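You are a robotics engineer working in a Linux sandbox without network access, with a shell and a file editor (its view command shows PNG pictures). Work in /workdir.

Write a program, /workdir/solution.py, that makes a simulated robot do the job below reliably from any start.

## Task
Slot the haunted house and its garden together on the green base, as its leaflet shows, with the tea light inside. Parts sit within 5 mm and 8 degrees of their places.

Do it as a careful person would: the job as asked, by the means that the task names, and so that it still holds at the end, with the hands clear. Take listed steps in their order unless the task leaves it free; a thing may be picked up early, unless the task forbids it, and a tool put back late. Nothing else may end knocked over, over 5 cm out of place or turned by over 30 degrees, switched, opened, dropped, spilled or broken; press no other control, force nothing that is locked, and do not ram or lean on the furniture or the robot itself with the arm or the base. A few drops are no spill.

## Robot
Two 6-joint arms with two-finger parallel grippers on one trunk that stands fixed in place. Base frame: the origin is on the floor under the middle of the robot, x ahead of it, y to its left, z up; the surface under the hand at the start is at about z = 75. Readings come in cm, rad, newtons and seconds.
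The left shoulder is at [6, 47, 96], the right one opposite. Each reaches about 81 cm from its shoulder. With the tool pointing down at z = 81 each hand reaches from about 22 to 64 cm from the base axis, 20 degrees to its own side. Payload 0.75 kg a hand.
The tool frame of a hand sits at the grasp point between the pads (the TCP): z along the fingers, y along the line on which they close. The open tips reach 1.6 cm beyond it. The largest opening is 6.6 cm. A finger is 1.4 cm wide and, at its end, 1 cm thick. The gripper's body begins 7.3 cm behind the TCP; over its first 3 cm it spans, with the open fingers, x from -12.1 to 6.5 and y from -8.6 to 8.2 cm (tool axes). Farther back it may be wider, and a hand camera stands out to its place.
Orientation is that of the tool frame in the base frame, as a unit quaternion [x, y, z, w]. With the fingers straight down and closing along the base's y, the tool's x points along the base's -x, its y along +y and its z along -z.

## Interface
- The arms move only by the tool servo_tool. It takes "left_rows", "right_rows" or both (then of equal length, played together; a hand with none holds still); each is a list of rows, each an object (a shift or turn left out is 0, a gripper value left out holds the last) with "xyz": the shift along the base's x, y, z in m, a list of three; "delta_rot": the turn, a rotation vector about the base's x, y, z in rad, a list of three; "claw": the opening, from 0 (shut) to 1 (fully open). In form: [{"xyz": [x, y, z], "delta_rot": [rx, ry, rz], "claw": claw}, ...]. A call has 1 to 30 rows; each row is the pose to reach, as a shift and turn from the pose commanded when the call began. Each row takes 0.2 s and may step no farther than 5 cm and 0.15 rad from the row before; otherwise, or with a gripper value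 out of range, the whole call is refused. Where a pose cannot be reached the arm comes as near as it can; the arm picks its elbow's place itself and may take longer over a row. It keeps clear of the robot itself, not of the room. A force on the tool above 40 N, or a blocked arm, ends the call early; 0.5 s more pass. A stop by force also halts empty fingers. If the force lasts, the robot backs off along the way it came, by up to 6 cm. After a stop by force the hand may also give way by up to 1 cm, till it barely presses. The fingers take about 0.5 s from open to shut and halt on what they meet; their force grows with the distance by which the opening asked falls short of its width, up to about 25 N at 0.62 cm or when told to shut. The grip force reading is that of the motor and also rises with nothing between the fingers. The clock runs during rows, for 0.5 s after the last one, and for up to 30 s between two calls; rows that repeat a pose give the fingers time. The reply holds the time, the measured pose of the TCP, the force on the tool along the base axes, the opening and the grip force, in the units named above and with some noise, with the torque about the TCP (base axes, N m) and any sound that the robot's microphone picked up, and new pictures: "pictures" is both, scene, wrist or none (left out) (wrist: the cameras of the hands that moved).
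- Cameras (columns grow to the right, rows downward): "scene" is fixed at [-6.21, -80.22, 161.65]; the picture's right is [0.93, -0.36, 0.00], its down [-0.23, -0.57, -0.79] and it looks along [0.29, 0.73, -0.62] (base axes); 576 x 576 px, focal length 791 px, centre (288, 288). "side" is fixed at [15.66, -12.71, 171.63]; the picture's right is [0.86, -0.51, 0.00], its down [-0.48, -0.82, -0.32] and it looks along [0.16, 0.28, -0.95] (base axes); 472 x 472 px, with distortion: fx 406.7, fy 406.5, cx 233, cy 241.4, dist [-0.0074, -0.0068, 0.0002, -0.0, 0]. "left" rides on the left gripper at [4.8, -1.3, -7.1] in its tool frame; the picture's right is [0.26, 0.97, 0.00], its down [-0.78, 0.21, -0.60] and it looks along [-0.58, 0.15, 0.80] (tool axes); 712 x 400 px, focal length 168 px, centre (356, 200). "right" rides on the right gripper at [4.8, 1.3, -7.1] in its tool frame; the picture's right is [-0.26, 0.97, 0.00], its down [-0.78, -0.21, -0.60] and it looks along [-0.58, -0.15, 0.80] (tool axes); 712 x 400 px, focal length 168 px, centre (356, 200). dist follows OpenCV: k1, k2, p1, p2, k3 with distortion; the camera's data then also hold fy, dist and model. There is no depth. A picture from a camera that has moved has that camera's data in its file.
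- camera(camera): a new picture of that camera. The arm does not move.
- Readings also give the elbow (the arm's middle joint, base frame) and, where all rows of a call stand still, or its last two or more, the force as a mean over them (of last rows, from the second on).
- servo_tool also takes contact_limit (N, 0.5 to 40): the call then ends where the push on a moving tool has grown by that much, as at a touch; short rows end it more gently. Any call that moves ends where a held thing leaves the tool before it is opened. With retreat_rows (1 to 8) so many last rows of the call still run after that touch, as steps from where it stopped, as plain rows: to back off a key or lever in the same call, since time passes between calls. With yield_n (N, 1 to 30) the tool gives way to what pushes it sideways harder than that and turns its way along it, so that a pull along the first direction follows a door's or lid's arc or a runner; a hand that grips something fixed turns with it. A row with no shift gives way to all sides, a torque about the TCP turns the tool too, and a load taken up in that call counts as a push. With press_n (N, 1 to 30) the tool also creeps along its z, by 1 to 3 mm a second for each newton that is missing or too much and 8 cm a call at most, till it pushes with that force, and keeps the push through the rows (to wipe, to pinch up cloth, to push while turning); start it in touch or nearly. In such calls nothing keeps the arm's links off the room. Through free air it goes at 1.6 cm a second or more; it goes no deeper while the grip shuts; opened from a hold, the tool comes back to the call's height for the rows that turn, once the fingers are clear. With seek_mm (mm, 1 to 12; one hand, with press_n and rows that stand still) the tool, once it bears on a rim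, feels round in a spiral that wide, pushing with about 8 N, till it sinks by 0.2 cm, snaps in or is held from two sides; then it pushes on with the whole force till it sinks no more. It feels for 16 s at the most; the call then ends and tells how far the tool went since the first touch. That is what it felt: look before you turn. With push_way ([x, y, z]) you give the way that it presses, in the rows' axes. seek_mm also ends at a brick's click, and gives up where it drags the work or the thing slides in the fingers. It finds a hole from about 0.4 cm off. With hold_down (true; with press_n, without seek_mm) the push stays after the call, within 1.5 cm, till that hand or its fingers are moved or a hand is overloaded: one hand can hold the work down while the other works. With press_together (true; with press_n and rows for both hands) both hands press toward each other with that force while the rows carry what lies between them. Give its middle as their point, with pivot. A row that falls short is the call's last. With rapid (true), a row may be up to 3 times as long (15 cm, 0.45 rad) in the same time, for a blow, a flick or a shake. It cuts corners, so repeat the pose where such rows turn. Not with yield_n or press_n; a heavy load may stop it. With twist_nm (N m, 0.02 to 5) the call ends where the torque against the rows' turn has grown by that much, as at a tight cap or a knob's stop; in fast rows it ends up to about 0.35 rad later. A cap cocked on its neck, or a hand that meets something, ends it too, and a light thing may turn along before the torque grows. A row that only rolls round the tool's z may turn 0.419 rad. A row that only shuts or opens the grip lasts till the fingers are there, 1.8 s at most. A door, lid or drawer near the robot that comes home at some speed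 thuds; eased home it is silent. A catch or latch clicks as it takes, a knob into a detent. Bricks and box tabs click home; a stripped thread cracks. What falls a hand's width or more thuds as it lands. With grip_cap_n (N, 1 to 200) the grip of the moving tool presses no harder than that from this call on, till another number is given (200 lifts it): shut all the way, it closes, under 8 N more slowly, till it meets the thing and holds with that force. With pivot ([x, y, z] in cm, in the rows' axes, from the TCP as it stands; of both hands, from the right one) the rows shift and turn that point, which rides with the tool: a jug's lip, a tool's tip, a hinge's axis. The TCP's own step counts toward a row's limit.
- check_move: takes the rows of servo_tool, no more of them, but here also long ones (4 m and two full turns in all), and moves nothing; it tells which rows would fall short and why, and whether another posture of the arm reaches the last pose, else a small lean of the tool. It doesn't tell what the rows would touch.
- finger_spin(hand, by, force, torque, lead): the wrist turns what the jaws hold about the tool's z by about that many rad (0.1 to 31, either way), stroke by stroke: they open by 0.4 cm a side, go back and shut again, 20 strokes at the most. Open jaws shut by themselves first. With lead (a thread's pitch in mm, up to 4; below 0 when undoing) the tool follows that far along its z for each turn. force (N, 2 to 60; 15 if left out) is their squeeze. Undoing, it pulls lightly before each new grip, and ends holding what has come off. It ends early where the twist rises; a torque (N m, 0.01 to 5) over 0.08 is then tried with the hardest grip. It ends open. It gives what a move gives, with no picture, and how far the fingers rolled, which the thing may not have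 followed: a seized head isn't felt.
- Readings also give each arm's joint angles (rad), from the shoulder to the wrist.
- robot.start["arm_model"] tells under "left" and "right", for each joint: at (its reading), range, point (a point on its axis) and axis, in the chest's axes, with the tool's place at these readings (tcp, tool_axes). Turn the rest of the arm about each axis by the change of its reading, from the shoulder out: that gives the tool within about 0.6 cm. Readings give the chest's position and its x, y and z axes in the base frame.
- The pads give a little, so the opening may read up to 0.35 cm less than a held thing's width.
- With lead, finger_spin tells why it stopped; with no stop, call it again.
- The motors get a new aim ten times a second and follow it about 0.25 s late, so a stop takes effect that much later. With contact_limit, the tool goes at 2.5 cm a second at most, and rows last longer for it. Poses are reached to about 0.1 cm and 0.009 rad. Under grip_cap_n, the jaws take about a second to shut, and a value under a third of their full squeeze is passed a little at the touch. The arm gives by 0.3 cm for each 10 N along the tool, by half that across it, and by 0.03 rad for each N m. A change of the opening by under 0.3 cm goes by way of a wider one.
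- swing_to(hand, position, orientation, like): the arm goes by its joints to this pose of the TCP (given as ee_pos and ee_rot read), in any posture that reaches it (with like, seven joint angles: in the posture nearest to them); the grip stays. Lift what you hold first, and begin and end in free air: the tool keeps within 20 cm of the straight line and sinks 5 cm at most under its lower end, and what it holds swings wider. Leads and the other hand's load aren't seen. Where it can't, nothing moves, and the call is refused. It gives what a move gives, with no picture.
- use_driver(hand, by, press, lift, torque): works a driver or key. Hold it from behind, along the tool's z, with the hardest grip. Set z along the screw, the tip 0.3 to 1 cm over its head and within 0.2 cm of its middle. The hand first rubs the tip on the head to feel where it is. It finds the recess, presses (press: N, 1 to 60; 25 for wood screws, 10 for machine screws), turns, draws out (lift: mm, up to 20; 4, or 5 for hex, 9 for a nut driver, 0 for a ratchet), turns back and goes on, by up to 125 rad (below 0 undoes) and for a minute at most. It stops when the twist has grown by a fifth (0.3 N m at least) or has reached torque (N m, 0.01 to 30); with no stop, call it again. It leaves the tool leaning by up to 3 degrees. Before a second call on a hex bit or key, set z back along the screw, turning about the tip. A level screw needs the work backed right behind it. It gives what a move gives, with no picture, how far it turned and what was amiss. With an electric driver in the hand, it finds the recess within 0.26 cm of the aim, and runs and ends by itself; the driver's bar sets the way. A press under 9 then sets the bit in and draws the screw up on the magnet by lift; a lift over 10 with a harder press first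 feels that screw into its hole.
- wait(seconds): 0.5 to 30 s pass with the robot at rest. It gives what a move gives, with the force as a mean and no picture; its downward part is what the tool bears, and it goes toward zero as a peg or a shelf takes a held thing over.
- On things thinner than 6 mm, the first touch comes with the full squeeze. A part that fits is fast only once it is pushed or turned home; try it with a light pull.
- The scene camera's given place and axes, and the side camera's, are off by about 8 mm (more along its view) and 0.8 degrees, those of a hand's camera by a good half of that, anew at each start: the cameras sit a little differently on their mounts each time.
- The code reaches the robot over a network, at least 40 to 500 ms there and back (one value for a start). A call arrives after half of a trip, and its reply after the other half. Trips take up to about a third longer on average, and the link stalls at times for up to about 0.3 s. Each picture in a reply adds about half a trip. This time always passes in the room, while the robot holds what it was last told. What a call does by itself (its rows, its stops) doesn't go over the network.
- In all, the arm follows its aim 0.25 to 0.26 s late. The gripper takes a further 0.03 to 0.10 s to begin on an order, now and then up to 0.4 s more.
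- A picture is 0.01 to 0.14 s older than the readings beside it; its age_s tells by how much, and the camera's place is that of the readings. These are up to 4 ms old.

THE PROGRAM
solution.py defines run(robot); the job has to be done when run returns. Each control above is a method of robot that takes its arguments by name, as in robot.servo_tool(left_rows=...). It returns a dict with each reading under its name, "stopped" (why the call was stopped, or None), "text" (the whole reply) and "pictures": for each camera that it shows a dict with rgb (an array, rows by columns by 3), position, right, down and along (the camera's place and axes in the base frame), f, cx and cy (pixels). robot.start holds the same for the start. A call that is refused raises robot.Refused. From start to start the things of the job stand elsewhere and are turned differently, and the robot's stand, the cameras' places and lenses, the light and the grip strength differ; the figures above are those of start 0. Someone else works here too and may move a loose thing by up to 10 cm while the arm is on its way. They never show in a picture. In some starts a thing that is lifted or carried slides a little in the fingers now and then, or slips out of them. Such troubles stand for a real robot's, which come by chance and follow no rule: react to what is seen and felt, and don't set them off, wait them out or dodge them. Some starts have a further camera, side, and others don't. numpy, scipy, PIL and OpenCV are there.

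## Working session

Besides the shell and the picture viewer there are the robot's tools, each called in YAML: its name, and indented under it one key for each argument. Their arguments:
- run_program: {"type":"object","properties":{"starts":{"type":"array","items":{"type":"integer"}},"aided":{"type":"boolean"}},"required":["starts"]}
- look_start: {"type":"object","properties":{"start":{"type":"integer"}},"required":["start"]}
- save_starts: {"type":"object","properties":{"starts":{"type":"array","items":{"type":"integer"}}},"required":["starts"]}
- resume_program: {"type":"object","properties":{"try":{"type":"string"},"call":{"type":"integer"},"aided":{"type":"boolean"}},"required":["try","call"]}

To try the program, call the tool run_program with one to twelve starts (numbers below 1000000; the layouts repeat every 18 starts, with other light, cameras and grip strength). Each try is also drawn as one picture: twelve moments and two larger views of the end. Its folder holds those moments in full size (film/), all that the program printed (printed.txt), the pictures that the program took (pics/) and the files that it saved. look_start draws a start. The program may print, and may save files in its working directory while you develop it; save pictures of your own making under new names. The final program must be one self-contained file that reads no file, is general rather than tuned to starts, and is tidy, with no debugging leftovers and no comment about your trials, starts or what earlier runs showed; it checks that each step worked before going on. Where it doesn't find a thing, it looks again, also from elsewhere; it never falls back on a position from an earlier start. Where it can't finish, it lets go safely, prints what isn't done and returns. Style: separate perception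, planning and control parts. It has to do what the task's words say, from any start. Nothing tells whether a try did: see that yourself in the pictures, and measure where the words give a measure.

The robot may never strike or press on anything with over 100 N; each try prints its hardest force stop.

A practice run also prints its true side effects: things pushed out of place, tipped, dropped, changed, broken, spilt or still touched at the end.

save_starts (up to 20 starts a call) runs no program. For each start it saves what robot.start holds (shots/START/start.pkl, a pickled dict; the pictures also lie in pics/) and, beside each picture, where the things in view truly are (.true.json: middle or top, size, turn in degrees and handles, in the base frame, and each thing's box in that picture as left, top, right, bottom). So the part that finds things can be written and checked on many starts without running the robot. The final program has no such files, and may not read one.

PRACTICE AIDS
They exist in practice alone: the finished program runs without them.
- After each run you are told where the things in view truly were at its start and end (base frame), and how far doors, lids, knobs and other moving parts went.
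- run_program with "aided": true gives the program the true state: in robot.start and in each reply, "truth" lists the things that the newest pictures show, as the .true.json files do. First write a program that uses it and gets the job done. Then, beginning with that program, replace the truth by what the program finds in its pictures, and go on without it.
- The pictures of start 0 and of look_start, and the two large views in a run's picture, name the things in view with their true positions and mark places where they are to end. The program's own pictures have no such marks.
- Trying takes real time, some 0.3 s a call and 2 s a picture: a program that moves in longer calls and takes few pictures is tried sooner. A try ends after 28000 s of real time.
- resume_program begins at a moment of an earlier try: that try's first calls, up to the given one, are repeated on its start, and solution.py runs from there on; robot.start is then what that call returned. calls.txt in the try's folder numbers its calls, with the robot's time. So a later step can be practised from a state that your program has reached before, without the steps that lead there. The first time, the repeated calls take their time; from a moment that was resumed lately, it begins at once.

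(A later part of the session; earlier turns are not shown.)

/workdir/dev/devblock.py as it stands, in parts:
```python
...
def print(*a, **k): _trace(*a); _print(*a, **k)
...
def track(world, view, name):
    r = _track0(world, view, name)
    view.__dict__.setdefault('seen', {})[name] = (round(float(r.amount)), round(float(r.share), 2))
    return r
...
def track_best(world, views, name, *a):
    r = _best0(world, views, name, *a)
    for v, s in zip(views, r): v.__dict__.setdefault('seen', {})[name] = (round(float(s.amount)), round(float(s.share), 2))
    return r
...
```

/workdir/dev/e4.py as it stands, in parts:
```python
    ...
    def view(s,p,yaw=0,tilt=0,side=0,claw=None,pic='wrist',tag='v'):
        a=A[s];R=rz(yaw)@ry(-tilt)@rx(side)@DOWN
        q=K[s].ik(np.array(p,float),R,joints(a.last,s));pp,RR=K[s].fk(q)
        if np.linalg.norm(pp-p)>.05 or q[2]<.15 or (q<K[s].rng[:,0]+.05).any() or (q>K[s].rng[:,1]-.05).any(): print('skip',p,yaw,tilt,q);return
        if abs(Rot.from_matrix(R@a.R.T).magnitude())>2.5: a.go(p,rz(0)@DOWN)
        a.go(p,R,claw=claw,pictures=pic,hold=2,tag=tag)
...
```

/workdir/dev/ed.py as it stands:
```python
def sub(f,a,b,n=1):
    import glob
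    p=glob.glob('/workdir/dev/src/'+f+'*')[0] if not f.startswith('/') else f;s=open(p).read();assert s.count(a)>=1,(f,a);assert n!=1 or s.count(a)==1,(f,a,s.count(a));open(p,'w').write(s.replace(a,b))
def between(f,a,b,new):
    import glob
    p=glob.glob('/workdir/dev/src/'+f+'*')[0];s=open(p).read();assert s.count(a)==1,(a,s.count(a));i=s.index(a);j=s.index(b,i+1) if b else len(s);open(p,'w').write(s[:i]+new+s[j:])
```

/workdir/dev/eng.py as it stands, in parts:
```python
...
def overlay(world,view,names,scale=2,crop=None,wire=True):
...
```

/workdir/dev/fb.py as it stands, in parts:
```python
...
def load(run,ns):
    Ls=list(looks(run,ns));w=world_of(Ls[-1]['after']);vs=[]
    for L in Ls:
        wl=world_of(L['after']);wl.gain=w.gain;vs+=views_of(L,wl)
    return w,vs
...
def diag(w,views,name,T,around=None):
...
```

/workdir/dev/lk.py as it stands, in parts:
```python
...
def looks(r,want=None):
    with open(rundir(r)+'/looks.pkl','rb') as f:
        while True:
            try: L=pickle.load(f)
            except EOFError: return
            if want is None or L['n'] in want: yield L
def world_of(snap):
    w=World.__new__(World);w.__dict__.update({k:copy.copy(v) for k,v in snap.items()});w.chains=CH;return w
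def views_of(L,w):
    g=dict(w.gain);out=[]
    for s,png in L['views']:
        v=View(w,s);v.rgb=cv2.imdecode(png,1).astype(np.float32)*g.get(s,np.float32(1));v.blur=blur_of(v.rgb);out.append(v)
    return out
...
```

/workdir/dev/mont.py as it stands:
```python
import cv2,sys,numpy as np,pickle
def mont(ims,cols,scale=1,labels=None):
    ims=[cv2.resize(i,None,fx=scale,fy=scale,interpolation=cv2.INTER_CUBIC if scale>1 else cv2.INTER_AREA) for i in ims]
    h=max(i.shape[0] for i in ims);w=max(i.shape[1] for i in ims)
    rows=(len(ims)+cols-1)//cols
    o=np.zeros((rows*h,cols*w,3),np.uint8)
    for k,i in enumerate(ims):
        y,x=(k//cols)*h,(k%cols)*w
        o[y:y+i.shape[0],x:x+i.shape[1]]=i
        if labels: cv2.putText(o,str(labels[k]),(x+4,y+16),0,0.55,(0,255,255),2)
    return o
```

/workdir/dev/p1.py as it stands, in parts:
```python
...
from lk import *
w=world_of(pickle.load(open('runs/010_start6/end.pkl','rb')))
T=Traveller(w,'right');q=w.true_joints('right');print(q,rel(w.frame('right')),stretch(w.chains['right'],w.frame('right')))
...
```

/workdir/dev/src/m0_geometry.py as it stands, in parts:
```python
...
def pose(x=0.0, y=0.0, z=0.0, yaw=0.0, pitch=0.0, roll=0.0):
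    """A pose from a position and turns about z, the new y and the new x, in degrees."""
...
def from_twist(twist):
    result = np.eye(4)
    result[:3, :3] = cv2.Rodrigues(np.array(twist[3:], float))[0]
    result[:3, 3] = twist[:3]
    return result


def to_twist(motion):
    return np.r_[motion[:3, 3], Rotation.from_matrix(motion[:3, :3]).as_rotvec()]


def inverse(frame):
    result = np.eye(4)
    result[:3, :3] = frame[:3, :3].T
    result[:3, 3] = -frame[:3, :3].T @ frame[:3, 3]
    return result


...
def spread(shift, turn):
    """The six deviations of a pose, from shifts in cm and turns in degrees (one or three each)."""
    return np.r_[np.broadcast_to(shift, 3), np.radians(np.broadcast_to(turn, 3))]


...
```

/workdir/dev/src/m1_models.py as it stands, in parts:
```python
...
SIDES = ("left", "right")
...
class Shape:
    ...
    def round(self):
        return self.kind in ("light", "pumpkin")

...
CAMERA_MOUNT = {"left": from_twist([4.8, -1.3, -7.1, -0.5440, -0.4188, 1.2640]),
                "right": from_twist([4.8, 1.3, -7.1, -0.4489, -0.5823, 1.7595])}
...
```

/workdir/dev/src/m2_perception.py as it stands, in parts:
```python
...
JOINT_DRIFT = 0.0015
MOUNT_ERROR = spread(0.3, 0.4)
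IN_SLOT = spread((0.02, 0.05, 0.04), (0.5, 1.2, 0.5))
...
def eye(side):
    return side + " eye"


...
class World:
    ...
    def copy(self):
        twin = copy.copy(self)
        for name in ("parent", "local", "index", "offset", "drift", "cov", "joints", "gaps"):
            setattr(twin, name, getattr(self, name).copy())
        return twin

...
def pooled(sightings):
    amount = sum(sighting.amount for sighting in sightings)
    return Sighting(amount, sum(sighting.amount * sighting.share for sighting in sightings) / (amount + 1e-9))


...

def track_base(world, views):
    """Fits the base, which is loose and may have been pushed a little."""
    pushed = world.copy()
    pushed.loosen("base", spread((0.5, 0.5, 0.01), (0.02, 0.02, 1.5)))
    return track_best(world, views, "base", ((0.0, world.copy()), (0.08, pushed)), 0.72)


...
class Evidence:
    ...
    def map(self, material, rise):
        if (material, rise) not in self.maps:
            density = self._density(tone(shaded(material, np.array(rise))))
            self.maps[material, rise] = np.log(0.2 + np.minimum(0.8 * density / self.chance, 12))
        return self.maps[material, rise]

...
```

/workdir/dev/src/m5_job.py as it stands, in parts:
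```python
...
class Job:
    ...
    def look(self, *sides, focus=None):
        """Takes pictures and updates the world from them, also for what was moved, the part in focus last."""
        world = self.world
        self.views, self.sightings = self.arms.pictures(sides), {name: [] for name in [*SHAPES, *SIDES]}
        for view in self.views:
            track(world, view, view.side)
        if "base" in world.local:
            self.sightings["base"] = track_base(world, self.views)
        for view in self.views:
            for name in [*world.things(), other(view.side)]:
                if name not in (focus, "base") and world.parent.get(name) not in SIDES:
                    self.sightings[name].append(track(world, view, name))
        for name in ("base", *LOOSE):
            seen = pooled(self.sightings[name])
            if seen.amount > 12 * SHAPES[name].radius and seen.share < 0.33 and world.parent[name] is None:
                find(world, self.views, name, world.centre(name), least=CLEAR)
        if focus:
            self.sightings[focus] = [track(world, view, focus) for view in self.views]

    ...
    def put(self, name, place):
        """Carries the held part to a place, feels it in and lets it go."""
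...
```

View /workdir/dev/a.png

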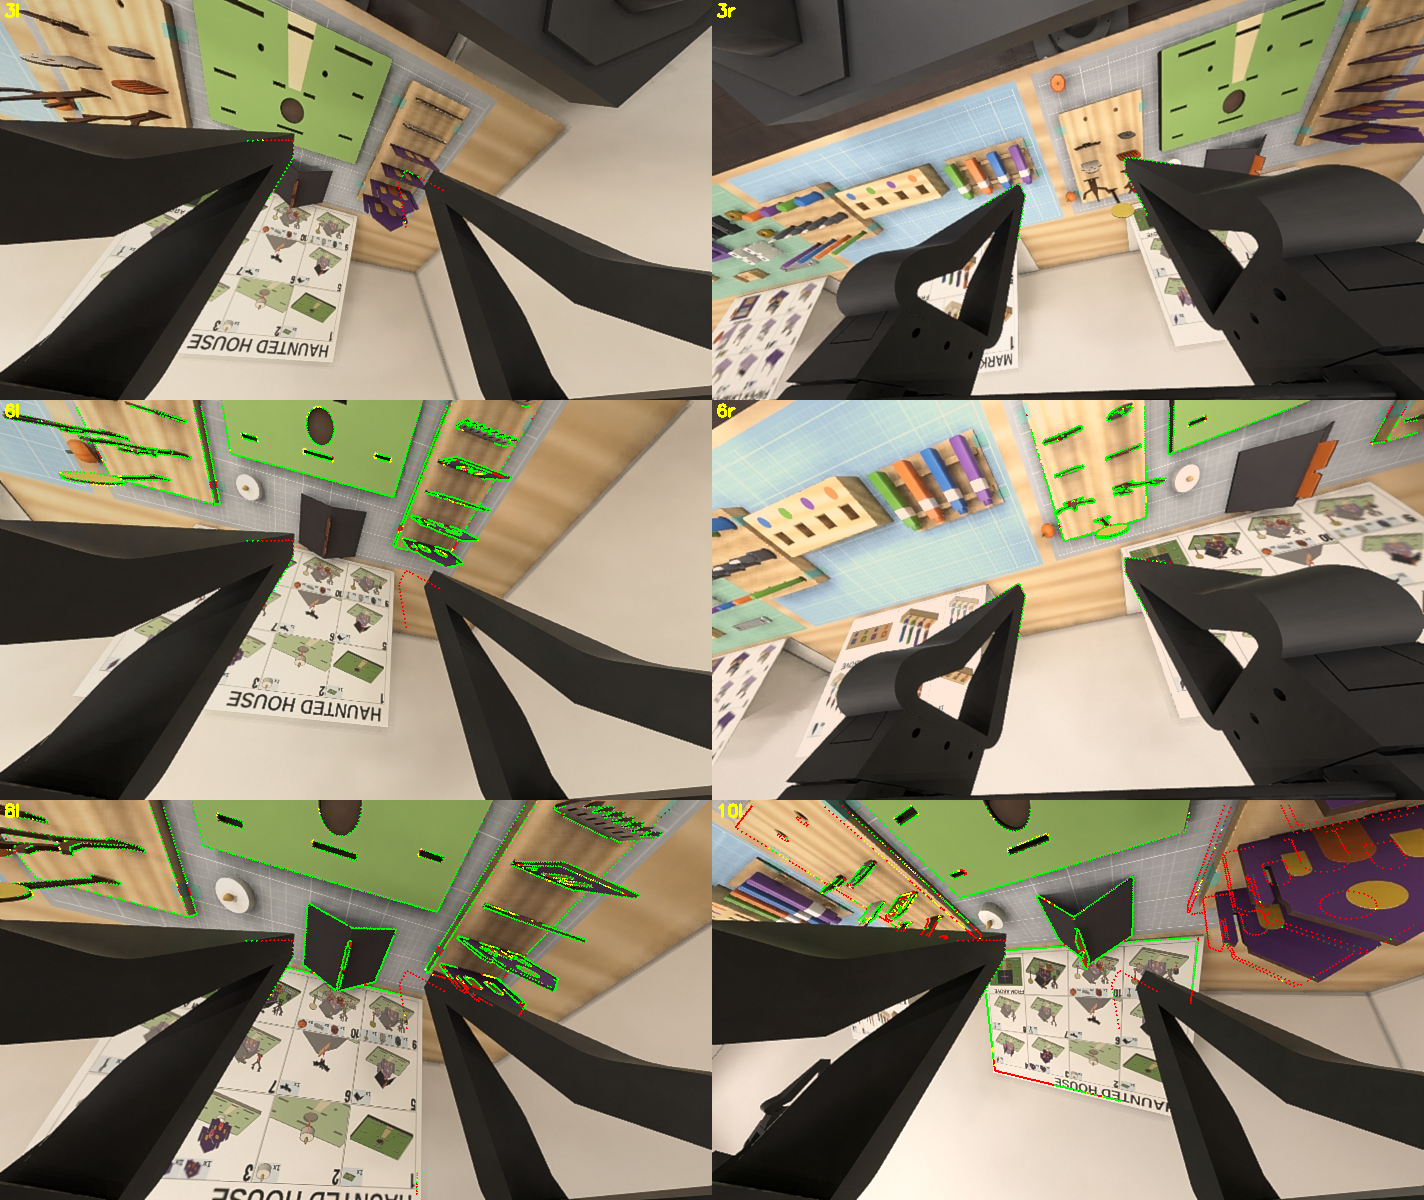

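```bash
cd /workdir; sed -n 325,398p dev/src/m2*.py; cat > dev/r4.py <<'E'
import sys;sys.path.insert(0,'dev')
from lk import *
for d in sorted(glob.glob('/workdir/runs/01[3-6]_start*')+glob.glob('/workdir/runs/025_start*')):
    r=d.split('/')[-1].replace('_start','.')
    try: L=next(looks(r))
    except Exception: continue
    e=pickle.load(open(d+'/end.pkl','rb'))
    out=[]
    for k,s in enumerate(SIDES):
        a=to_twist(inverse(CAMERA_MOUNT[s])@L['after']['local'][eye(s)]);b=to_twist(inverse(CAMERA_MOUNT[s])@e['local'][eye(s)])
        out.append(f"{L['seen'][k][s]} {a[:3]} end {b[:3]} {np.degrees(b[3:])}")
    print(r,' | '.join(out))
E
python3 dev/r4.py
```

```text
            facing = solid.normal @ inverse(relative)[:3, 3] > solid.offset
            chosen = facing[solid.edge_face] & (solid.material[solid.edge_face] != OPEN)
            pieces.append(np.c_[apply(relative, solid.edge_point[chosen]),
                                solid.edge_step[chosen] @ relative[:3, :3].T,
                                solid.material[solid.edge_face[chosen]], np.full(chosen.sum(), index)])
    table = np.concatenate(pieces)
    table = table[(table[:, 2] > 1.5) & view.holds(view.project(table[:, :3]), 5)]
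    point, step, (own_material, own_item) = table[:, :3], table[:, 3:6], table[:, 6:].T
    pixel = view.project(point)
    run = view.project(point + step / 2) - view.project(point - step / 2)
    normal = unit(np.c_[-run[:, 1], run[:, 0]])
    probes = pixel[:, None] + PROBES[:, None] * normal[:, None]
    item, material, rise, _ = (found.reshape(-1, len(PROBES))
                               for found in render(view, camera, items, probes.reshape(-1, 2)))
    material = np.where(material == PAPER, OPEN, material) if name != "leaflet" else material
    colour = shaded(material, rise)
    bias, contrast, blend = blurred_edges(colour, view.blur)
    good = ((item[:, INSIDE] == own_item) & (material[:, INSIDE] == own_material) & (contrast > 22) &
            (material[:, INSIDE] != material[:, INSIDE + 1]) & (material[:, 1:-1] != HIDDEN).all(1))
    pull = np.c_[normal * view.focal, -(normal * (pixel - view.middle)).sum(1)] / point[:, 2:]
    to_thing = inverse(world.frame(name, view)) @ camera
    pull = pull @ to_thing[:3, :3].T
    rows = np.c_[pull, np.cross(apply(to_thing, point), pull)]
    weight = np.minimum(np.linalg.norm(run, axis=1) / 3, 2) * np.clip(contrast / 80, 0.3, 1)
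    known = (blend * (material != OPEN)[:, None]).sum(2) > 0.7
    return Edges(*(column[good] for column in (
        pixel + bias[:, None] * normal, normal, rows, weight, blend @ colour, known)))


TONE_ERROR = np.array([0.36, 0.14, 0.165])


def edge_candidates(view, edges, reach, most=4):
    """The offsets along each normal at which the picture has an edge, and how well each fits."""
    offsets = np.arange(-2 * reach - 5, 2 * reach + 6) / 2
    line = edges.pixel[:, None] + offsets[:, None] * edges.normal[:, None]
    along = (edges.normal[:, ::-1] * [1, -1])[:, None]
    profile = sum(view.sample(line + shift * along) for shift in (-0.8, 0, 0.8)) / 3
    slope = 2 * np.linalg.norm(gaussian_filter1d(profile, 1.2, axis=1, order=1), axis=2)
    before, at, after = slope[:, 3:-5], slope[:, 4:-4], slope[:, 5:-3]
    tones = tone(gaussian_filter1d(profile, 0.8, axis=1), 30)
    misfit = np.stack([tones[:, 1:-7], tones[:, 7:-1]], 2) - tone(edges.colour, 30)[:, None]
    cost = (((misfit / TONE_ERROR) ** 2).sum(3) * edges.known[:, None]).sum(2) / 2
    step_cost = (((misfit[:, :, 0] - misfit[:, :, 1]) / TONE_ERROR) ** 2).sum(2)
    cost += np.where(edges.known.all(1)[:, None], step_cost / 2, cost + 0.5)
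    brightness = (profile[:, 4:-4].mean(2) + 40) / 140
    fit = np.exp(-cost / 2) * np.clip((at / brightness - 5) / 14, 0, 1) * ((at > before) & (at >= after))
    place = offsets[4:-4] + 0.25 * (before - after) / np.minimum(before - 2 * at + after, -1e-6)
    best = np.argsort(-fit, axis=1)[:, :most]
    return np.take_along_axis(place, best, 1), np.take_along_axis(fit, best, 1)


EDGE_NOISE = 0.55
CLUTTER = 0.06
CLEAR = 0.62
INDEPENDENT_EDGES = 45
MODEL_ERROR = np.diag(spread(0.012, 0.05) ** 2)


def fit_twist(edges, places, fits, prior, start, explore):
    """The twist that lays the edges on most of their candidates, by soft matching.

    `places` count from the twist zero. With `explore`, it sets out from many draws of the prior.
    Returns the twist, its information, how well each edge is matched and the log likelihood.
    """
    rows, weight = edges.rows, edges.weight * min(1.0, INDEPENDENT_EDGES / edges.weight.sum())
    squares = (rows[:, :, None] * rows[:, None]).reshape(len(rows), 36)
    stiffness = np.linalg.inv(prior)
    twists, widths = start[None], [1.0, 0.7, EDGE_NOISE, EDGE_NOISE, EDGE_NOISE]
    if explore:
        draws = np.random.default_rng(0).standard_normal((explore, 6)) @ np.linalg.cholesky(prior).T
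        twists, widths = np.r_[twists, draws], [3.0, 2.2, 1.5] + widths
    for width in widths:
        pull = fits * np.exp(-0.5 * ((places - (twists @ rows.T)[..., None]) / width) ** 2)
015.39 (70, 0.8) [-0.3   0.23 -0.35] end [-0.31  0.23 -0.38] [-0.05  0.02 -0.04] | (70, 0.87) [ 0.05  0.03 -0.62] end [ 0.03  0.04 -0.67] [0.2  0.09 0.27]
015.40 (79, 0.86) [0.23 0.47 0.45] end [0.24 0.52 0.44] [0.29 0.08 0.  ] | (81, 0.91) [0.16 0.11 0.27] end [0.13 0.12 0.26] [ 0.08  0.18 -0.08]
015.41 (88, 0.85) [-0.1  -0.12  0.6 ] end [-0.12 -0.16  0.62] [-0.4   0.17  0.03] | (75, 0.86) [-0.12  0.27 -0.09] end [-0.14  0.31 -0.1 ] [ 0.59 -0.11  0.1 ]
015.44 (81, 0.75) [-0.12  0.11  0.43] end [-0.07  0.15  0.42] [ 0.51 -0.31 -0.24] | (77, 0.91) [-0.15 -0.07 -0.16] end [-0.08 -0.07 -0.17] [ 0.09 -0.68 -0.12]
015.45 (81, 0.87) [ 0.05 -0.21  0.23] end [ 0.08 -0.21  0.25] [ 0.24 -0.1  -0.06] | (87, 0.89) [0.03 0.09 0.96] end [0.02 0.13 0.94] [ 0.49  0.11 -0.08]
015.46 (77, 0.86) [ 0.03 -0.43 -0.42] end [ 0.13 -0.41 -0.46] [ 0.2  -0.57  0.11] | (77, 0.88) [-0.21 -0.06 -0.19] end [-0.23 -0.05 -0.22] [ 0.23  0.04 -0.36]
015.47 (67, 0.74) [-0.23  0.26 -0.33] end [-0.27  0.25 -0.33] [ 0.09  0.14 -0.06] | (75, 0.89) [-0.    0.46 -0.02] end [-0.03  0.51 -0.07] [ 0.41 -0.07 -0.09]
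015.49 (66, 0.87) [-0.2   0.41 -0.68] end [-0.24  0.38 -0.64] [-0.19  0.15  0.43] | (76, 0.88) [ 0.16 -0.01 -0.1 ] end [ 0.14 -0.01 -0.14] [-0.17  0.09  0.03]
015.50 (81, 0.84) [-0.16 -0.28  0.39] end [-0.09 -0.29  0.37] [-0.14 -0.4  -0.15] | (88, 0.89) [ 0.3  -0.45  0.56] end [ 0.35 -0.5   0.57] [-0.48 -0.26 -0.2 ]
015.53 (78, 0.79) [-0.19  0.53  0.55] end [-0.27  0.53  0.54] [-0.12  0.6   0.24] | (93, 0.88) [-0.08 -0.08  0.95] end [-0.08 -0.07  0.93] [ 0.22 -0.17  0.02]
015.55 (85, 0.82) [ 0.18 -0.21  0.31] end [ 0.24 -0.21  0.32] [ 0.1  -0.13 -0.29] | (82, 0.87) [ 0.26 -0.14  0.19] end [ 0.28 -0.13  0.15] [-0.26 -0.12 -0.01]
015.60 (67, 0.78) [-0.04 -0.15 -1.  ] end [-0.05 -0.12 -1.01] [ 0.2  -0.02 -0.14] | (79, 0.89) [ 0.12 -0.02  0.06] end [ 0.17 -0.01  0.05] [ 0.23 -0.4  -0.05]
016.36 (79, 0.77) [-0.01 -0.22 -0.15] end [ 0.07 -0.19 -0.17] [ 0.26 -0.46  0.36] | (74, 0.89) [0.03 0.49 0.25] end [0.01 0.52 0.23] [ 0.1  -0.02  0.27]
016.38 (67, 0.83) [ 0.06  0.33 -0.6 ] end [ 0.14  0.39 -0.65] [ 0.29 -0.16 -0.21] | (78, 0.9) [-0.12  0.24  0.12] end [-0.14  0.23  0.13] [-0.13 -0.04  0.11]
016.43 (74, 0.83) [ 0.09 -0.48 -0.55] end [ 0.08 -0.54 -0.59] [-0.61  0.11  0.7 ] | (82, 0.87) [ 0.32 -0.02  0.42] end [ 0.32 -0.05  0.44] [-0.21  0.02 -0.15]
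016.48 (85, 0.81) [-0.12  0.16  0.58] end [-0.1   0.17  0.59] [-0.05 -0.01 -0.33] | (69, 0.89) [ 0.09 -0.12 -0.48] end [-0.02 -0.14 -0.5 ] [0.05 0.67 0.23]
016.51 (70, 0.79) [-0.39  0.13 -0.38] end [-0.39  0.13 -0.4 ] [ 0.22 -0.01 -0.28] | (71, 0.91) [ 0.24 -0.07 -0.59] end [ 0.22 -0.08 -0.59] [0.1  0.09 0.04]
016.52 (72, 0.87) [ 0.76  0.23 -0.67] end [ 0.8   0.23 -0.69] [-0.01  0.12 -0.04] | (68, 0.88) [-0.09  0.   -0.92] end [-0.02  0.08 -0.91] [ 0.73 -0.63  0.33]
016.54 (74, 0.78) [-0.22 -0.44 -0.5 ] end [-0.16 -0.48 -0.5 ] [-0.12 -0.32 -0.4 ] | (76, 0.91) [0.12 0.18 0.03] end [0.13 0.16 0.03] [-0.25 -0.12 -0.45]
016.56 (73, 0.84) [ 0.37 -0.18 -0.78] end [ 0.39 -0.19 -0.78] [0.12 0.22 0.13] | (68, 0.87) [-0.09 -0.   -0.76] end [-0.17  0.01 -0.77] [0.12 0.45 0.05]
016.62 (79, 0.82) [ 0.54 -0.27 -0.12] end [ 0.63 -0.22 -0.14] [ 0.59 -0.28 -0.25] | (75, 0.9) [ 0.26  0.18 -0.03] end [ 0.24  0.17 -0.06] [-0.3   0.28 -0.28]
016.63 (100, 0.86) [-0.   -0.2   1.46] end [ 0.01 -0.2   1.45] [ 0.08  0.02 -0.32] | (71, 0.9) [-0.22 -0.07 -0.8 ] end [-0.26 -0.09 -0.78] [ 0.09  0.16 -0.27]
016.68 (75, 0.85) [ 0.04 -0.02 -0.26] end [-0.   -0.06 -0.3 ] [-0.39  0.43 -0.05] | (70, 0.89) [ 0.26  0.23 -0.  ] end [0.24 0.23 0.02] [ 0.08  0.14 -0.09]
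016.78 (78, 0.78) [-0.49 -0.06  0.19] end [-0.58 -0.06  0.23] [0.27 0.57 0.25] | (72, 0.89) [ 0.32 -0.31 -0.74] end [ 0.41 -0.35 -0.75] [-0.2  -0.56  0.65]
025.57 (71, 0.44) [ 0.46  0.58 -0.16] end [-0.16  0.35  1.19] [ 0.09  0.84 -0.91] | (72, 0.89) [-0.28 -0.12 -0.74] end [-0.33 -0.12 -0.74] [0.08 0.01 0.18]
025.58 (80, 0.84) [0.13 0.12 0.18] end [0.12 0.1  0.16] [-0.42  0.25  0.07] | (76, 0.91) [-0.11  0.08 -0.23] end [-0.11  0.05 -0.21] [-0.23 -0.   -0.38]
025.59 (76, 0.88) [-0.06 -0.21 -0.4 ] end [-0.09 -0.27 -0.38] [-0.43  0.16 -0.03] | (76, 0.89) [-0.56  0.16  0.06] end [-0.59  0.19  0.05] [ 0.29 -0.15 -0.06]
025.61 (80, 0.83) [ 0.04 -0.23 -0.06] end [ 0.11 -0.26 -0.1 ] [-0.22 -0.39  0.03] | (77, 0.9) [-0.11 -0.1  -0.16] end [-0.13 -0.08 -0.19] [ 0.2   0.09 -0.29]
025.64 (72, 0.88) [-0.17 -0.15 -0.28] end [-0.16 -0.15 -0.27] [ 0.38  0.01 -0.24] | (79, 0.87) [ 0.25 -0.18 -0.14] end [ 0.28 -0.2  -0.14] [-0.09 -0.23 -0.12]
025.65 (64, 0.86) [-0.27 -0.46 -0.82] end [-0.31 -0.56 -0.8 ] [-0.44  0.14  0.43] | (77, 0.91) [-0.06 -0.11 -0.29] end [-0.1  -0.12 -0.33] [0.03 0.14 0.5 ]
025.66 (78, 0.84) [ 0.47 -0.22 -0.33] end [ 0.55 -0.2  -0.32] [ 0.22 -0.27  0.46] | (84, 0.89) [0.38 0.21 0.89] end [0.39 0.21 0.87] [-0.16 -0.1   0.4 ]
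025.67 (85, 0.87) [-0.19 -0.06  0.76] end [-0.16 -0.04  0.77] [ 0.35 -0.38 -0.07] | (80, 0.86) [-0.1   0.01  0.12] end [-0.05 -0.    0.14] [ 0.14 -0.5  -0.23]
025.69 (73, 0.8) [-0.06  0.15 -0.31] end [-0.04  0.17 -0.31] [0.21 0.06 0.21] | (68, 0.91) [ 0.29  0.21 -0.33] end [ 0.31  0.16 -0.34] [-0.63 -0.01  0.02]
025.70 (83, 0.86) [-0.2  -0.27  0.5 ] end [-0.19 -0.3   0.51] [-0.28  0.01  0.06] | (90, 0.88) [ 0.15 -0.09  0.8 ] end [ 0.15 -0.07  0.8 ] [ 0.29 -0.01 -0.28]
025.71 (83, 0.48) [-0.1   0.08  0.52] end [ 0.2  -0.05  1.34] [ 0.43 -0.43  0.79] | (79, 0.89) [-0.27 -0.46 -0.08] end [-0.21 -0.49 -0.07] [-0.15 -0.59 -0.37]
025.86 (66, 0.88) [-0.03  0.27 -0.59] end [-0.02  0.24 -0.6 ] [-0.28 -0.08  0.03] | (87, 0.87) [-0.34 -0.02  0.63] end [-0.37 -0.04  0.62] [-0.44  0.06  0.02]
```

```bash
cd /workdir; cp -r dev/src dev/bak/src11; cat dev/ed.py; cat > /tmp/e1.py <<'E'
import sys;sys.path.insert(0,'/workdir/dev')
from ed import *
sub('m2','MOUNT_ERROR = spread(0.3, 0.4)','MOUNT_ERROR = spread((0.3, 0.3, 0.6), 0.4)')
sub('m2','''def track_base(world, views):''','''def track_fingers(world, view):
    """Fits a hand's fingers in its own camera, from many guesses as long as the mount is in doubt."""
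    def trial(shift):
        twin = world.copy()
        twin.local[camera] = world.local[camera] @ pose(*shift * doubt)
        return 0.0, twin

    camera = eye(view.side)
    doubt = np.sqrt(np.diag(world.cov)[world.index[camera]][:3])
    shifts = itertools.product((0, -1.5, 1.5), (0, -1.5, 1.5), (0, -1.3, 1.3, -2.6, 2.6))
    shifts = sorted(shifts, key=lambda shift: np.abs(shift) @ [2, 2, 1])[:None if doubt.max() > 0.2 else 1]
    return track_best(world, [view], view.side, map(trial, shifts), 0.72)[0]


def track_base(world, views):''')
sub('m5','''            track(world, view, view.side)''','''            track_fingers(world, view)''')
E
python3 /tmp/e1.py; cat > dev/r5.py <<'E'
import sys;sys.path.insert(0,'dev')
from lk import *
rng=np.random.default_rng(1);bad=0;n=0
for d in sorted(glob.glob('/workdir/runs/016_start*')+glob.glob('/workdir/runs/025_start*')):
    r=d.split('/')[-1].replace('_start','.')
    L=next(looks(r));e=pickle.load(open(d+'/end.pkl','rb'))
    out=[]
    for k,s in enumerate(SIDES):
        ref=None
        for t in range(5):
            w=world_of(L['before']);v=views_of(L,w)[k]
            # the prior is set off from the truth by a large draw
            start=CAMERA_MOUNT[s] if t==0 else ref@from_twist(rng.standard_normal(6)*spread((0.45,0.45,0.9),0.4))
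            w.put(eye(s),s,start,MOUNT_ERROR)
            t0=time.time();sg=track_fingers(w,v);dt=time.time()-t0
            a=to_twist(inverse(CAMERA_MOUNT[s])@w.local[eye(s)])
            if t==0: ref=w.local[eye(s)];out.append(f"{sg.share:.2f} {a[:3]} {dt:.1f}s")
            else:
                err=np.linalg.norm((w.local[eye(s)]-ref)[:3,3]);n+=1
                if err>0.3 or sg.share<0.7: bad+=1;out.append(f"BAD {sg.share:.2f} {err:.2f} from {to_twist(inverse(ref)@start)[:3]} {dt:.1f}s")
    print(r,' | '.join(out),flush=True)
print(bad,n)
E
python3 dev/r5.py
```

```text
def sub(f,a,b,n=1):
    import glob
    p=glob.glob('/workdir/dev/src/'+f+'*')[0] if not f.startswith('/') else f;s=open(p).read();assert s.count(a)>=1,(f,a);assert n!=1 or s.count(a)==1,(f,a,s.count(a));open(p,'w').write(s.replace(a,b))
def between(f,a,b,new):
    import glob
    p=glob.glob('/workdir/dev/src/'+f+'*')[0];s=open(p).read();assert s.count(a)==1,(a,s.count(a));i=s.index(a);j=s.index(b,i+1) if b else len(s);open(p,'w').write(s[:i]+new+s[j:])
016.36 0.76 [-0.01 -0.22 -0.15] 0.1s | 0.89 [0.03 0.49 0.25] 0.1s | BAD 0.78 0.91 from [-1.22 -0.85 -0.16] 0.8s | BAD 0.79 1.42 from [ 0.95 -0.5  -0.34] 0.3s
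016.38 0.84 [ 0.05  0.33 -0.61] 0.1s | 0.90 [-0.12  0.24  0.12] 0.1s
016.43 0.83 [ 0.09 -0.48 -0.55] 0.1s | 0.87 [ 0.32 -0.02  0.42] 0.1s
016.48 0.81 [-0.12  0.16  0.58] 0.1s | 0.88 [ 0.08 -0.13 -0.48] 0.1s
016.51 0.79 [-0.39  0.13 -0.38] 0.1s | 0.91 [ 0.24 -0.07 -0.59] 0.1s
016.52 0.87 [ 0.76  0.24 -0.67] 0.1s | 0.88 [-0.1   0.   -0.92] 0.1s
016.54 0.78 [-0.21 -0.44 -0.5 ] 0.1s | 0.91 [0.12 0.18 0.03] 0.1s
016.56 0.84 [ 0.37 -0.18 -0.79] 0.1s | 0.87 [-0.1  -0.   -0.77] 0.1s
016.62 0.81 [ 0.54 -0.27 -0.12] 0.1s | 0.90 [ 0.26  0.18 -0.03] 0.1s
016.63 0.86 [-0.01 -0.2   1.46] 0.1s | 0.90 [-0.22 -0.07 -0.81] 0.1s
016.68 0.85 [ 0.04 -0.02 -0.26] 0.1s | 0.89 [ 0.26  0.23 -0.  ] 0.1s | BAD 0.76 0.82 from [-0.59 -0.28  1.51] 0.1s | BAD 0.76 0.82 from [-0.72  0.69  2.06] 0.4s
016.78 0.77 [-0.49 -0.06  0.19] 0.0s | BAD 0.74 1.58 from [-0.67 -0.9  -1.17] 0.5s | 0.89 [ 0.31 -0.31 -0.74] 0.1s
025.57 0.87 [-0.35  0.23  1.85] 0.3s | BAD 0.77 1.48 from [-0.81 -0.56 -0.11] 0.2s | 0.89 [-0.28 -0.12 -0.74] 0.1s | BAD 0.80 0.88 from [-0.38  0.32  1.71] 0.1s
025.58 0.84 [0.13 0.11 0.18] 0.1s | 0.91 [-0.11  0.08 -0.23] 0.1s
025.59 0.89 [-0.06 -0.21 -0.4 ] 0.1s | 0.89 [-0.56  0.16  0.06] 0.1s | BAD 0.76 0.99 from [-1.6  -0.9  -0.48] 4.4s
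025.61 0.83 [ 0.04 -0.23 -0.07] 0.1s | 0.90 [-0.11 -0.1  -0.16] 0.1s
025.64 0.88 [-0.17 -0.15 -0.29] 0.1s | 0.87 [ 0.25 -0.18 -0.14] 0.1s
025.65 0.86 [-0.27 -0.46 -0.83] 0.1s | 0.91 [-0.06 -0.11 -0.29] 0.0s | BAD 0.82 1.42 from [ 0.7  -0.18  3.38] 0.2s
025.66 0.83 [ 0.47 -0.22 -0.34] 0.1s | 0.89 [0.38 0.2  0.89] 0.1s
025.67 0.87 [-0.2  -0.06  0.76] 0.1s | 0.86 [-0.1   0.01  0.12] 0.1s
025.69 0.80 [-0.05  0.15 -0.31] 0.1s | BAD 0.80 0.83 from [ 1.02 -0.55 -0.68] 0.1s | 0.90 [ 0.29  0.21 -0.33] 0.1s
025.70 0.86 [-0.2  -0.27  0.5 ] 0.1s | 0.88 [ 0.16 -0.09  0.81] 0.1s
025.71 0.87 [ 0.17 -0.06  1.55] 0.1s | BAD 0.75 1.34 from [-0.71  0.09  1.23] 0.1s | 0.89 [-0.27 -0.46 -0.08] 0.1s
025.86 0.89 [-0.03  0.27 -0.59] 0.1s | 0.87 [-0.34 -0.02  0.63] 0.1s
11 192
```

```bash
cd /workdir; cat > /tmp/e1.py <<'E'
import sys;sys.path.insert(0,'/workdir/dev')
from ed import *
between('m2','def track_fingers(world, view):','def track_base(world, views):','''def track_fingers(world, view):
    """Fits a hand's fingers in its own camera, from many guesses as long as the mount is in doubt."""
    camera, trials = eye(view.side), []
    doubt = np.sqrt(np.diag(world.cov)[world.index[camera]][:3])
    shifts = itertools.product((0, -1.5, 1.5), (0, -1.5, 1.5), (0, -1.3, 1.3, -2.6, 2.6))
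    for shift in shifts if doubt.max() > 0.2 else [(0, 0, 0)]:
        trial = world.copy()
        trial.local[camera] = world.local[camera] @ pose(*shift * doubt)
        trials.append((0.0, trial))
    return track_best(world, [view], view.side, trials, 0.88)[0]


''')
E
python3 /tmp/e1.py; sed -i 's/for t in range(5)/for t in range(3)/' dev/r5.py; time python3 dev/r5.py
```

```text
016.36 0.83 [-0.03 -0.22 -0.15] 3.5s | BAD 0.80 0.84 from [0.16 0.37 0.3 ] 3.7s | 0.89 [0.03 0.49 0.25] 0.1s
016.38 0.85 [ 0.02  0.31 -0.61] 3.4s | 0.90 [-0.12  0.24  0.12] 0.1s
016.43 0.86 [ 0.1  -0.47 -0.58] 3.8s | 0.89 [ 0.31 -0.02  0.42] 0.2s
016.48 0.85 [-0.11  0.17  0.58] 3.7s | 0.88 [ 0.08 -0.13 -0.48] 0.1s
016.51 0.85 [-0.4   0.13 -0.38] 3.5s | 0.91 [ 0.24 -0.07 -0.59] 0.1s
016.52 0.89 [ 0.75  0.23 -0.67] 0.1s | 0.89 [-0.1  -0.01 -0.93] 0.2s
016.54 0.81 [ 0.09 -0.63  0.18] 4.3s | BAD 0.81 0.76 from [ 0.23 -0.19 -0.21] 3.7s | 0.91 [0.12 0.18 0.03] 0.1s
016.56 0.84 [ 0.39 -0.18 -0.78] 3.1s | 0.88 [-0.07 -0.01 -0.77] 2.4s
016.62 0.82 [ 0.56 -0.25 -0.11] 3.4s | 0.90 [ 0.26  0.18 -0.03] 0.1s
016.63 0.87 [-0.02 -0.21  1.46] 4.0s | 0.90 [-0.22 -0.07 -0.81] 0.1s
016.68 0.87 [ 0.05 -0.03 -0.26] 3.6s | 0.89 [ 0.26  0.23 -0.  ] 0.1s
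016.78 0.84 [-0.49 -0.08  0.19] 3.2s | 0.89 [ 0.31 -0.31 -0.74] 0.0s
025.57 0.88 [-0.34  0.23  1.84] 0.9s | 0.89 [-0.28 -0.12 -0.74] 0.1s
025.58 0.85 [0.14 0.12 0.17] 2.4s | 0.91 [-0.11  0.08 -0.23] 0.0s
025.59 0.89 [-0.06 -0.21 -0.4 ] 0.0s | 0.89 [-0.56  0.16  0.06] 0.0s
025.61 0.84 [ 0.06 -0.23 -0.07] 2.1s | 0.90 [-0.11 -0.1  -0.16] 0.0s
025.64 0.88 [-0.17 -0.15 -0.29] 0.0s | 0.89 [ 0.25 -0.19 -0.13] 0.3s
025.65 0.86 [-0.27 -0.45 -0.85] 3.7s | 0.91 [-0.06 -0.11 -0.29] 0.1s
025.66 0.87 [ 0.5  -0.2  -0.34] 3.6s | 0.89 [0.38 0.2  0.89] 0.1s
025.67 0.87 [-0.22 -0.06  0.77] 3.6s | 0.87 [-0.07  0.    0.12] 3.9s
025.69 0.85 [-0.04  0.14 -0.31] 3.3s | 0.90 [ 0.29  0.21 -0.33] 0.1s
025.70 0.88 [-0.2  -0.28  0.52] 0.8s | 0.88 [ 0.16 -0.09  0.81] 0.1s
025.71 0.88 [ 0.16 -0.05  1.55] 3.0s | 0.89 [-0.27 -0.46 -0.08] 0.1s
025.86 0.89 [-0.03  0.27 -0.59] 0.1s | 0.88 [-0.32 -0.02  0.63] 3.0s
2 96
real	4m8.987s
user	4m0.771s
sys	0m0.717s
```

```bash
cd /workdir; cat > dev/r6.py <<'E'
import sys;sys.path.insert(0,'dev')
from lk import *
ims=[];lab=[]
for r,k,sh in (('16.54',0,(-0.22,-0.44,-0.5)),('16.54',0,(0.09,-0.63,0.18)),('16.36',0,(0,-0.22,-0.15)),('16.36',0,(0.3,-0.45,0.55))):
    L=next(looks(r));w=world_of(L['before']);v=views_of(L,w)[k];s=SIDES[k]
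    w.put(eye(s),s,CAMERA_MOUNT[s]@pose(*sh),spread(0.1,0.4));sg=track(w,v,s)
    ims.append(overlay(w,v,[s],4,(220,100,480,260)));lab.append(f"{r} {sg.amount:.0f} {sg.share:.2f}")
cv2.imwrite('dev/a.png',mont(ims,2,1,lab))
E
python3 dev/r6.py
```

```text
(no output)
```

View /workdir/dev/a.png

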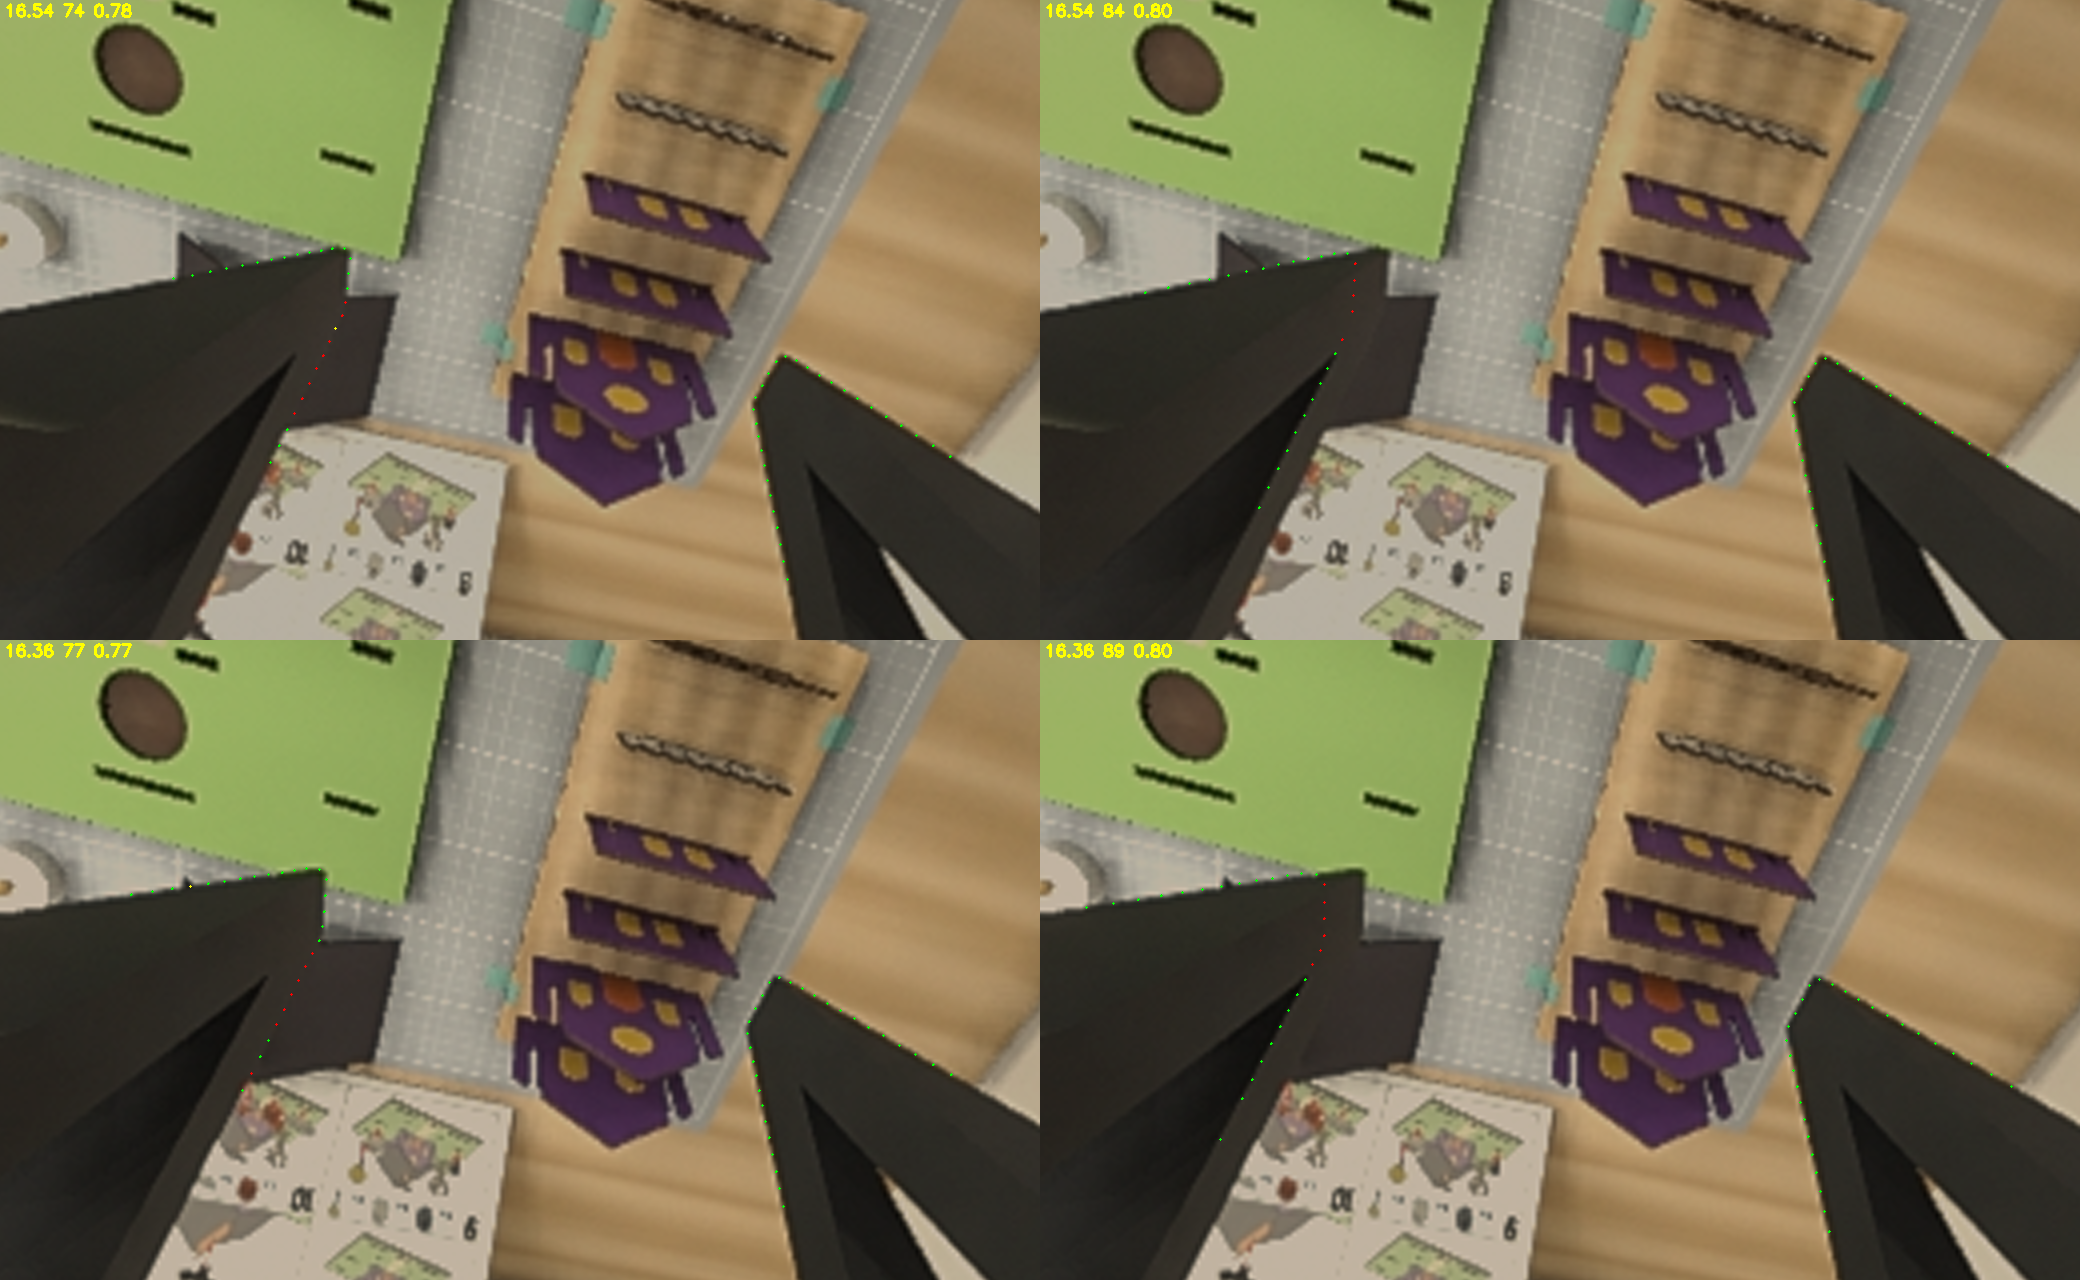

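```bash
cd /workdir; cat > /tmp/e1.py <<'E'
import sys;sys.path.insert(0,'/workdir/dev')
from ed import *
between('m2','def track_fingers(world, view):','def track_base(world, views):','''def fit_mount(world, views):
    """Finds how a hand's camera sits, from views of its fingers at several gaps. Returns whether it did."""
    side, trials = views[0].side, []
    for shift in itertools.product((0, -0.45, 0.45), (0, -0.45, 0.45), (0, -0.8, 0.8, -1.6, 1.6)):
        trial = world.copy()
        trial.put(eye(side), side, CAMERA_MOUNT[side] @ pose(*shift), MOUNT_ERROR)
        trials.append((0.0, trial))
    return pooled(track_best(world, views, side, trials, 0.82)).clear


''')
sub('m5','''            track_fingers(world, view)''','''            track(world, view, view.side)''')
E
python3 /tmp/e1.py; cat > dev/r5.py <<'E'
import sys;sys.path.insert(0,'dev')
from lk import *
import eng
rng=np.random.default_rng(1);bad=0;n=0;M=dict(CAMERA_MOUNT)
for d in sorted(glob.glob('/workdir/runs/016_start*')+glob.glob('/workdir/runs/025_start*')):
    r=d.split('/')[-1].replace('_start','.')
    Ls=list(itertools.islice(looks(r),0,400));e=pickle.load(open(d+'/end.pkl','rb'))
    out=[]
    for k,s in enumerate(SIDES):
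        ref=None;pick=[]
        for lo,hi in ((1.5,2.2),(3.5,5.8),(6.3,7)):
            c=[L for L in Ls if any(a==s for a,_ in L['views']) and lo<L['before']['gaps'][s]<hi and not any(p==s for n,p in L['before']['parent'].items() if 'eye' not in n)]
            if c: pick.append(c[0])
        vs=[[v for v in views_of(L,world_of(L['before'])) if v.side==s][0] for L in pick]
        for t in range(3):
            w=world_of(Ls[0]['before'])
            CAMERA_MOUNT[s]=M[s] if t==0 else ref@from_twist(rng.standard_normal(6)*spread((0.4,0.4,0.9),0.4))
            t0=time.time();ok=fit_mount(w,vs);dt=time.time()-t0
            sh=[round(track(w.copy(),v,s).share,2) for v in vs]
            if t==0: ref=w.local[eye(s)];out.append(f"{ok} {np.array(sh)} {np.linalg.norm((ref-e['local'][eye(s)])[:3,3]):.2f} {dt:.1f}s")
            else:
                err=np.linalg.norm((w.local[eye(s)]-ref)[:3,3]);n+=1
                if err>0.3 or not ok: bad+=1;out.append(f"BAD {np.array(sh)} {err:.2f} from {to_twist(inverse(ref)@CAMERA_MOUNT[s])[:3]} {dt:.1f}s")
    print(r,' | '.join(out),flush=True)
print(bad,n)
E
time timeout 570 python3 dev/r5.py
```

```text
016.36 True [0.89 0.89 0.76] 0.06 0.1s | True [0.82 0.72 0.89] 0.07 5.3s
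016.38 True [0.87 0.84 0.83] 0.05 0.1s | True [0.88 0.86 0.89] 0.02 0.1s
016.43 True [0.88 0.81 0.83] 0.06 0.1s | True [0.86 0.9  0.89] 0.03 0.1s
016.48 True [0.9  0.86 0.82] 0.02 0.1s | True [0.9  0.89] 0.07 0.1s
016.51 True [0.88 0.91 0.79] 0.04 0.2s | True [0.86 0.91 0.91] 0.02 0.1s
016.52 True [0.86 0.86 0.87] 0.04 0.1s | True [0.67 0.89 0.89] 0.06 0.1s
016.54 True [0.91 0.88 0.79] 0.05 0.1s | True [0.84 0.72 0.91] 0.04 0.2s
016.56 True [0.85 0.87 0.84] 0.04 0.1s | True [0.9  0.9  0.87] 0.06 0.1s
016.62 True [0.89 0.9  0.8 ] 0.05 0.1s | True [0.78 0.84 0.9 ] 0.04 0.1s
016.63 True [0.87 0.81 0.87] 0.02 0.1s | True [0.87 0.89 0.9 ] 0.05 0.1s
016.68 True [0.65 0.89 0.86] 0.08 0.3s | True [0.89 0.88 0.89] 0.02 0.1s
016.78 True [0.87 0.92 0.79] 0.09 0.1s | True [0.88 0.89 0.89] 0.11 0.1s
025.57 True [0.69 0.83 0.87] 0.67 0.7s | True [0.86 0.9  0.88] 0.06 0.1s
025.58 True [0.87 0.86 0.84] 0.04 0.1s | True [0.87 0.91 0.91] 0.04 0.1s
025.59 True [0.77 0.9  0.89] 0.10 0.1s | True [0.86 0.83 0.89] 0.04 0.1s
025.61 True [0.84 0.65 0.83] 0.05 4.9s | True [0.86 0.89 0.9 ] 0.01 0.1s
025.64 True [0.91 0.87 0.89] 0.04 0.1s | True [0.71 0.88 0.87] 0.05 0.1s
025.65 True [0.89 0.81 0.85] 0.10 0.1s | True [0.82 0.91 0.91] 0.05 0.1s
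025.66 True [0.82 0.9  0.84] 0.05 0.1s | True [0.83 0.88] 0.03 0.1s
025.67 True [0.87 0.87 0.85] 0.06 0.1s | True [0.85 0.78 0.86] 0.06 0.1s
025.69 True [0.88 0.88 0.8 ] 0.02 0.1s | True [0.8  0.86 0.9 ] 0.05 0.1s
025.70 True [0.73 0.86 0.87] 0.03 0.2s | True [0.77 0.87 0.89] 0.02 0.1s
025.71 True [0.77 0.83 0.88] 0.19 0.1s | True [0.87 0.82 0.9 ] 0.08 0.1s
025.86 True [0.89 0.88 0.87] 0.04 0.1s | True [0.8  0.88 0.87] 0.04 0.1s
0 96
real	1m25.668s
user	1m19.017s
sys	0m4.271s
```

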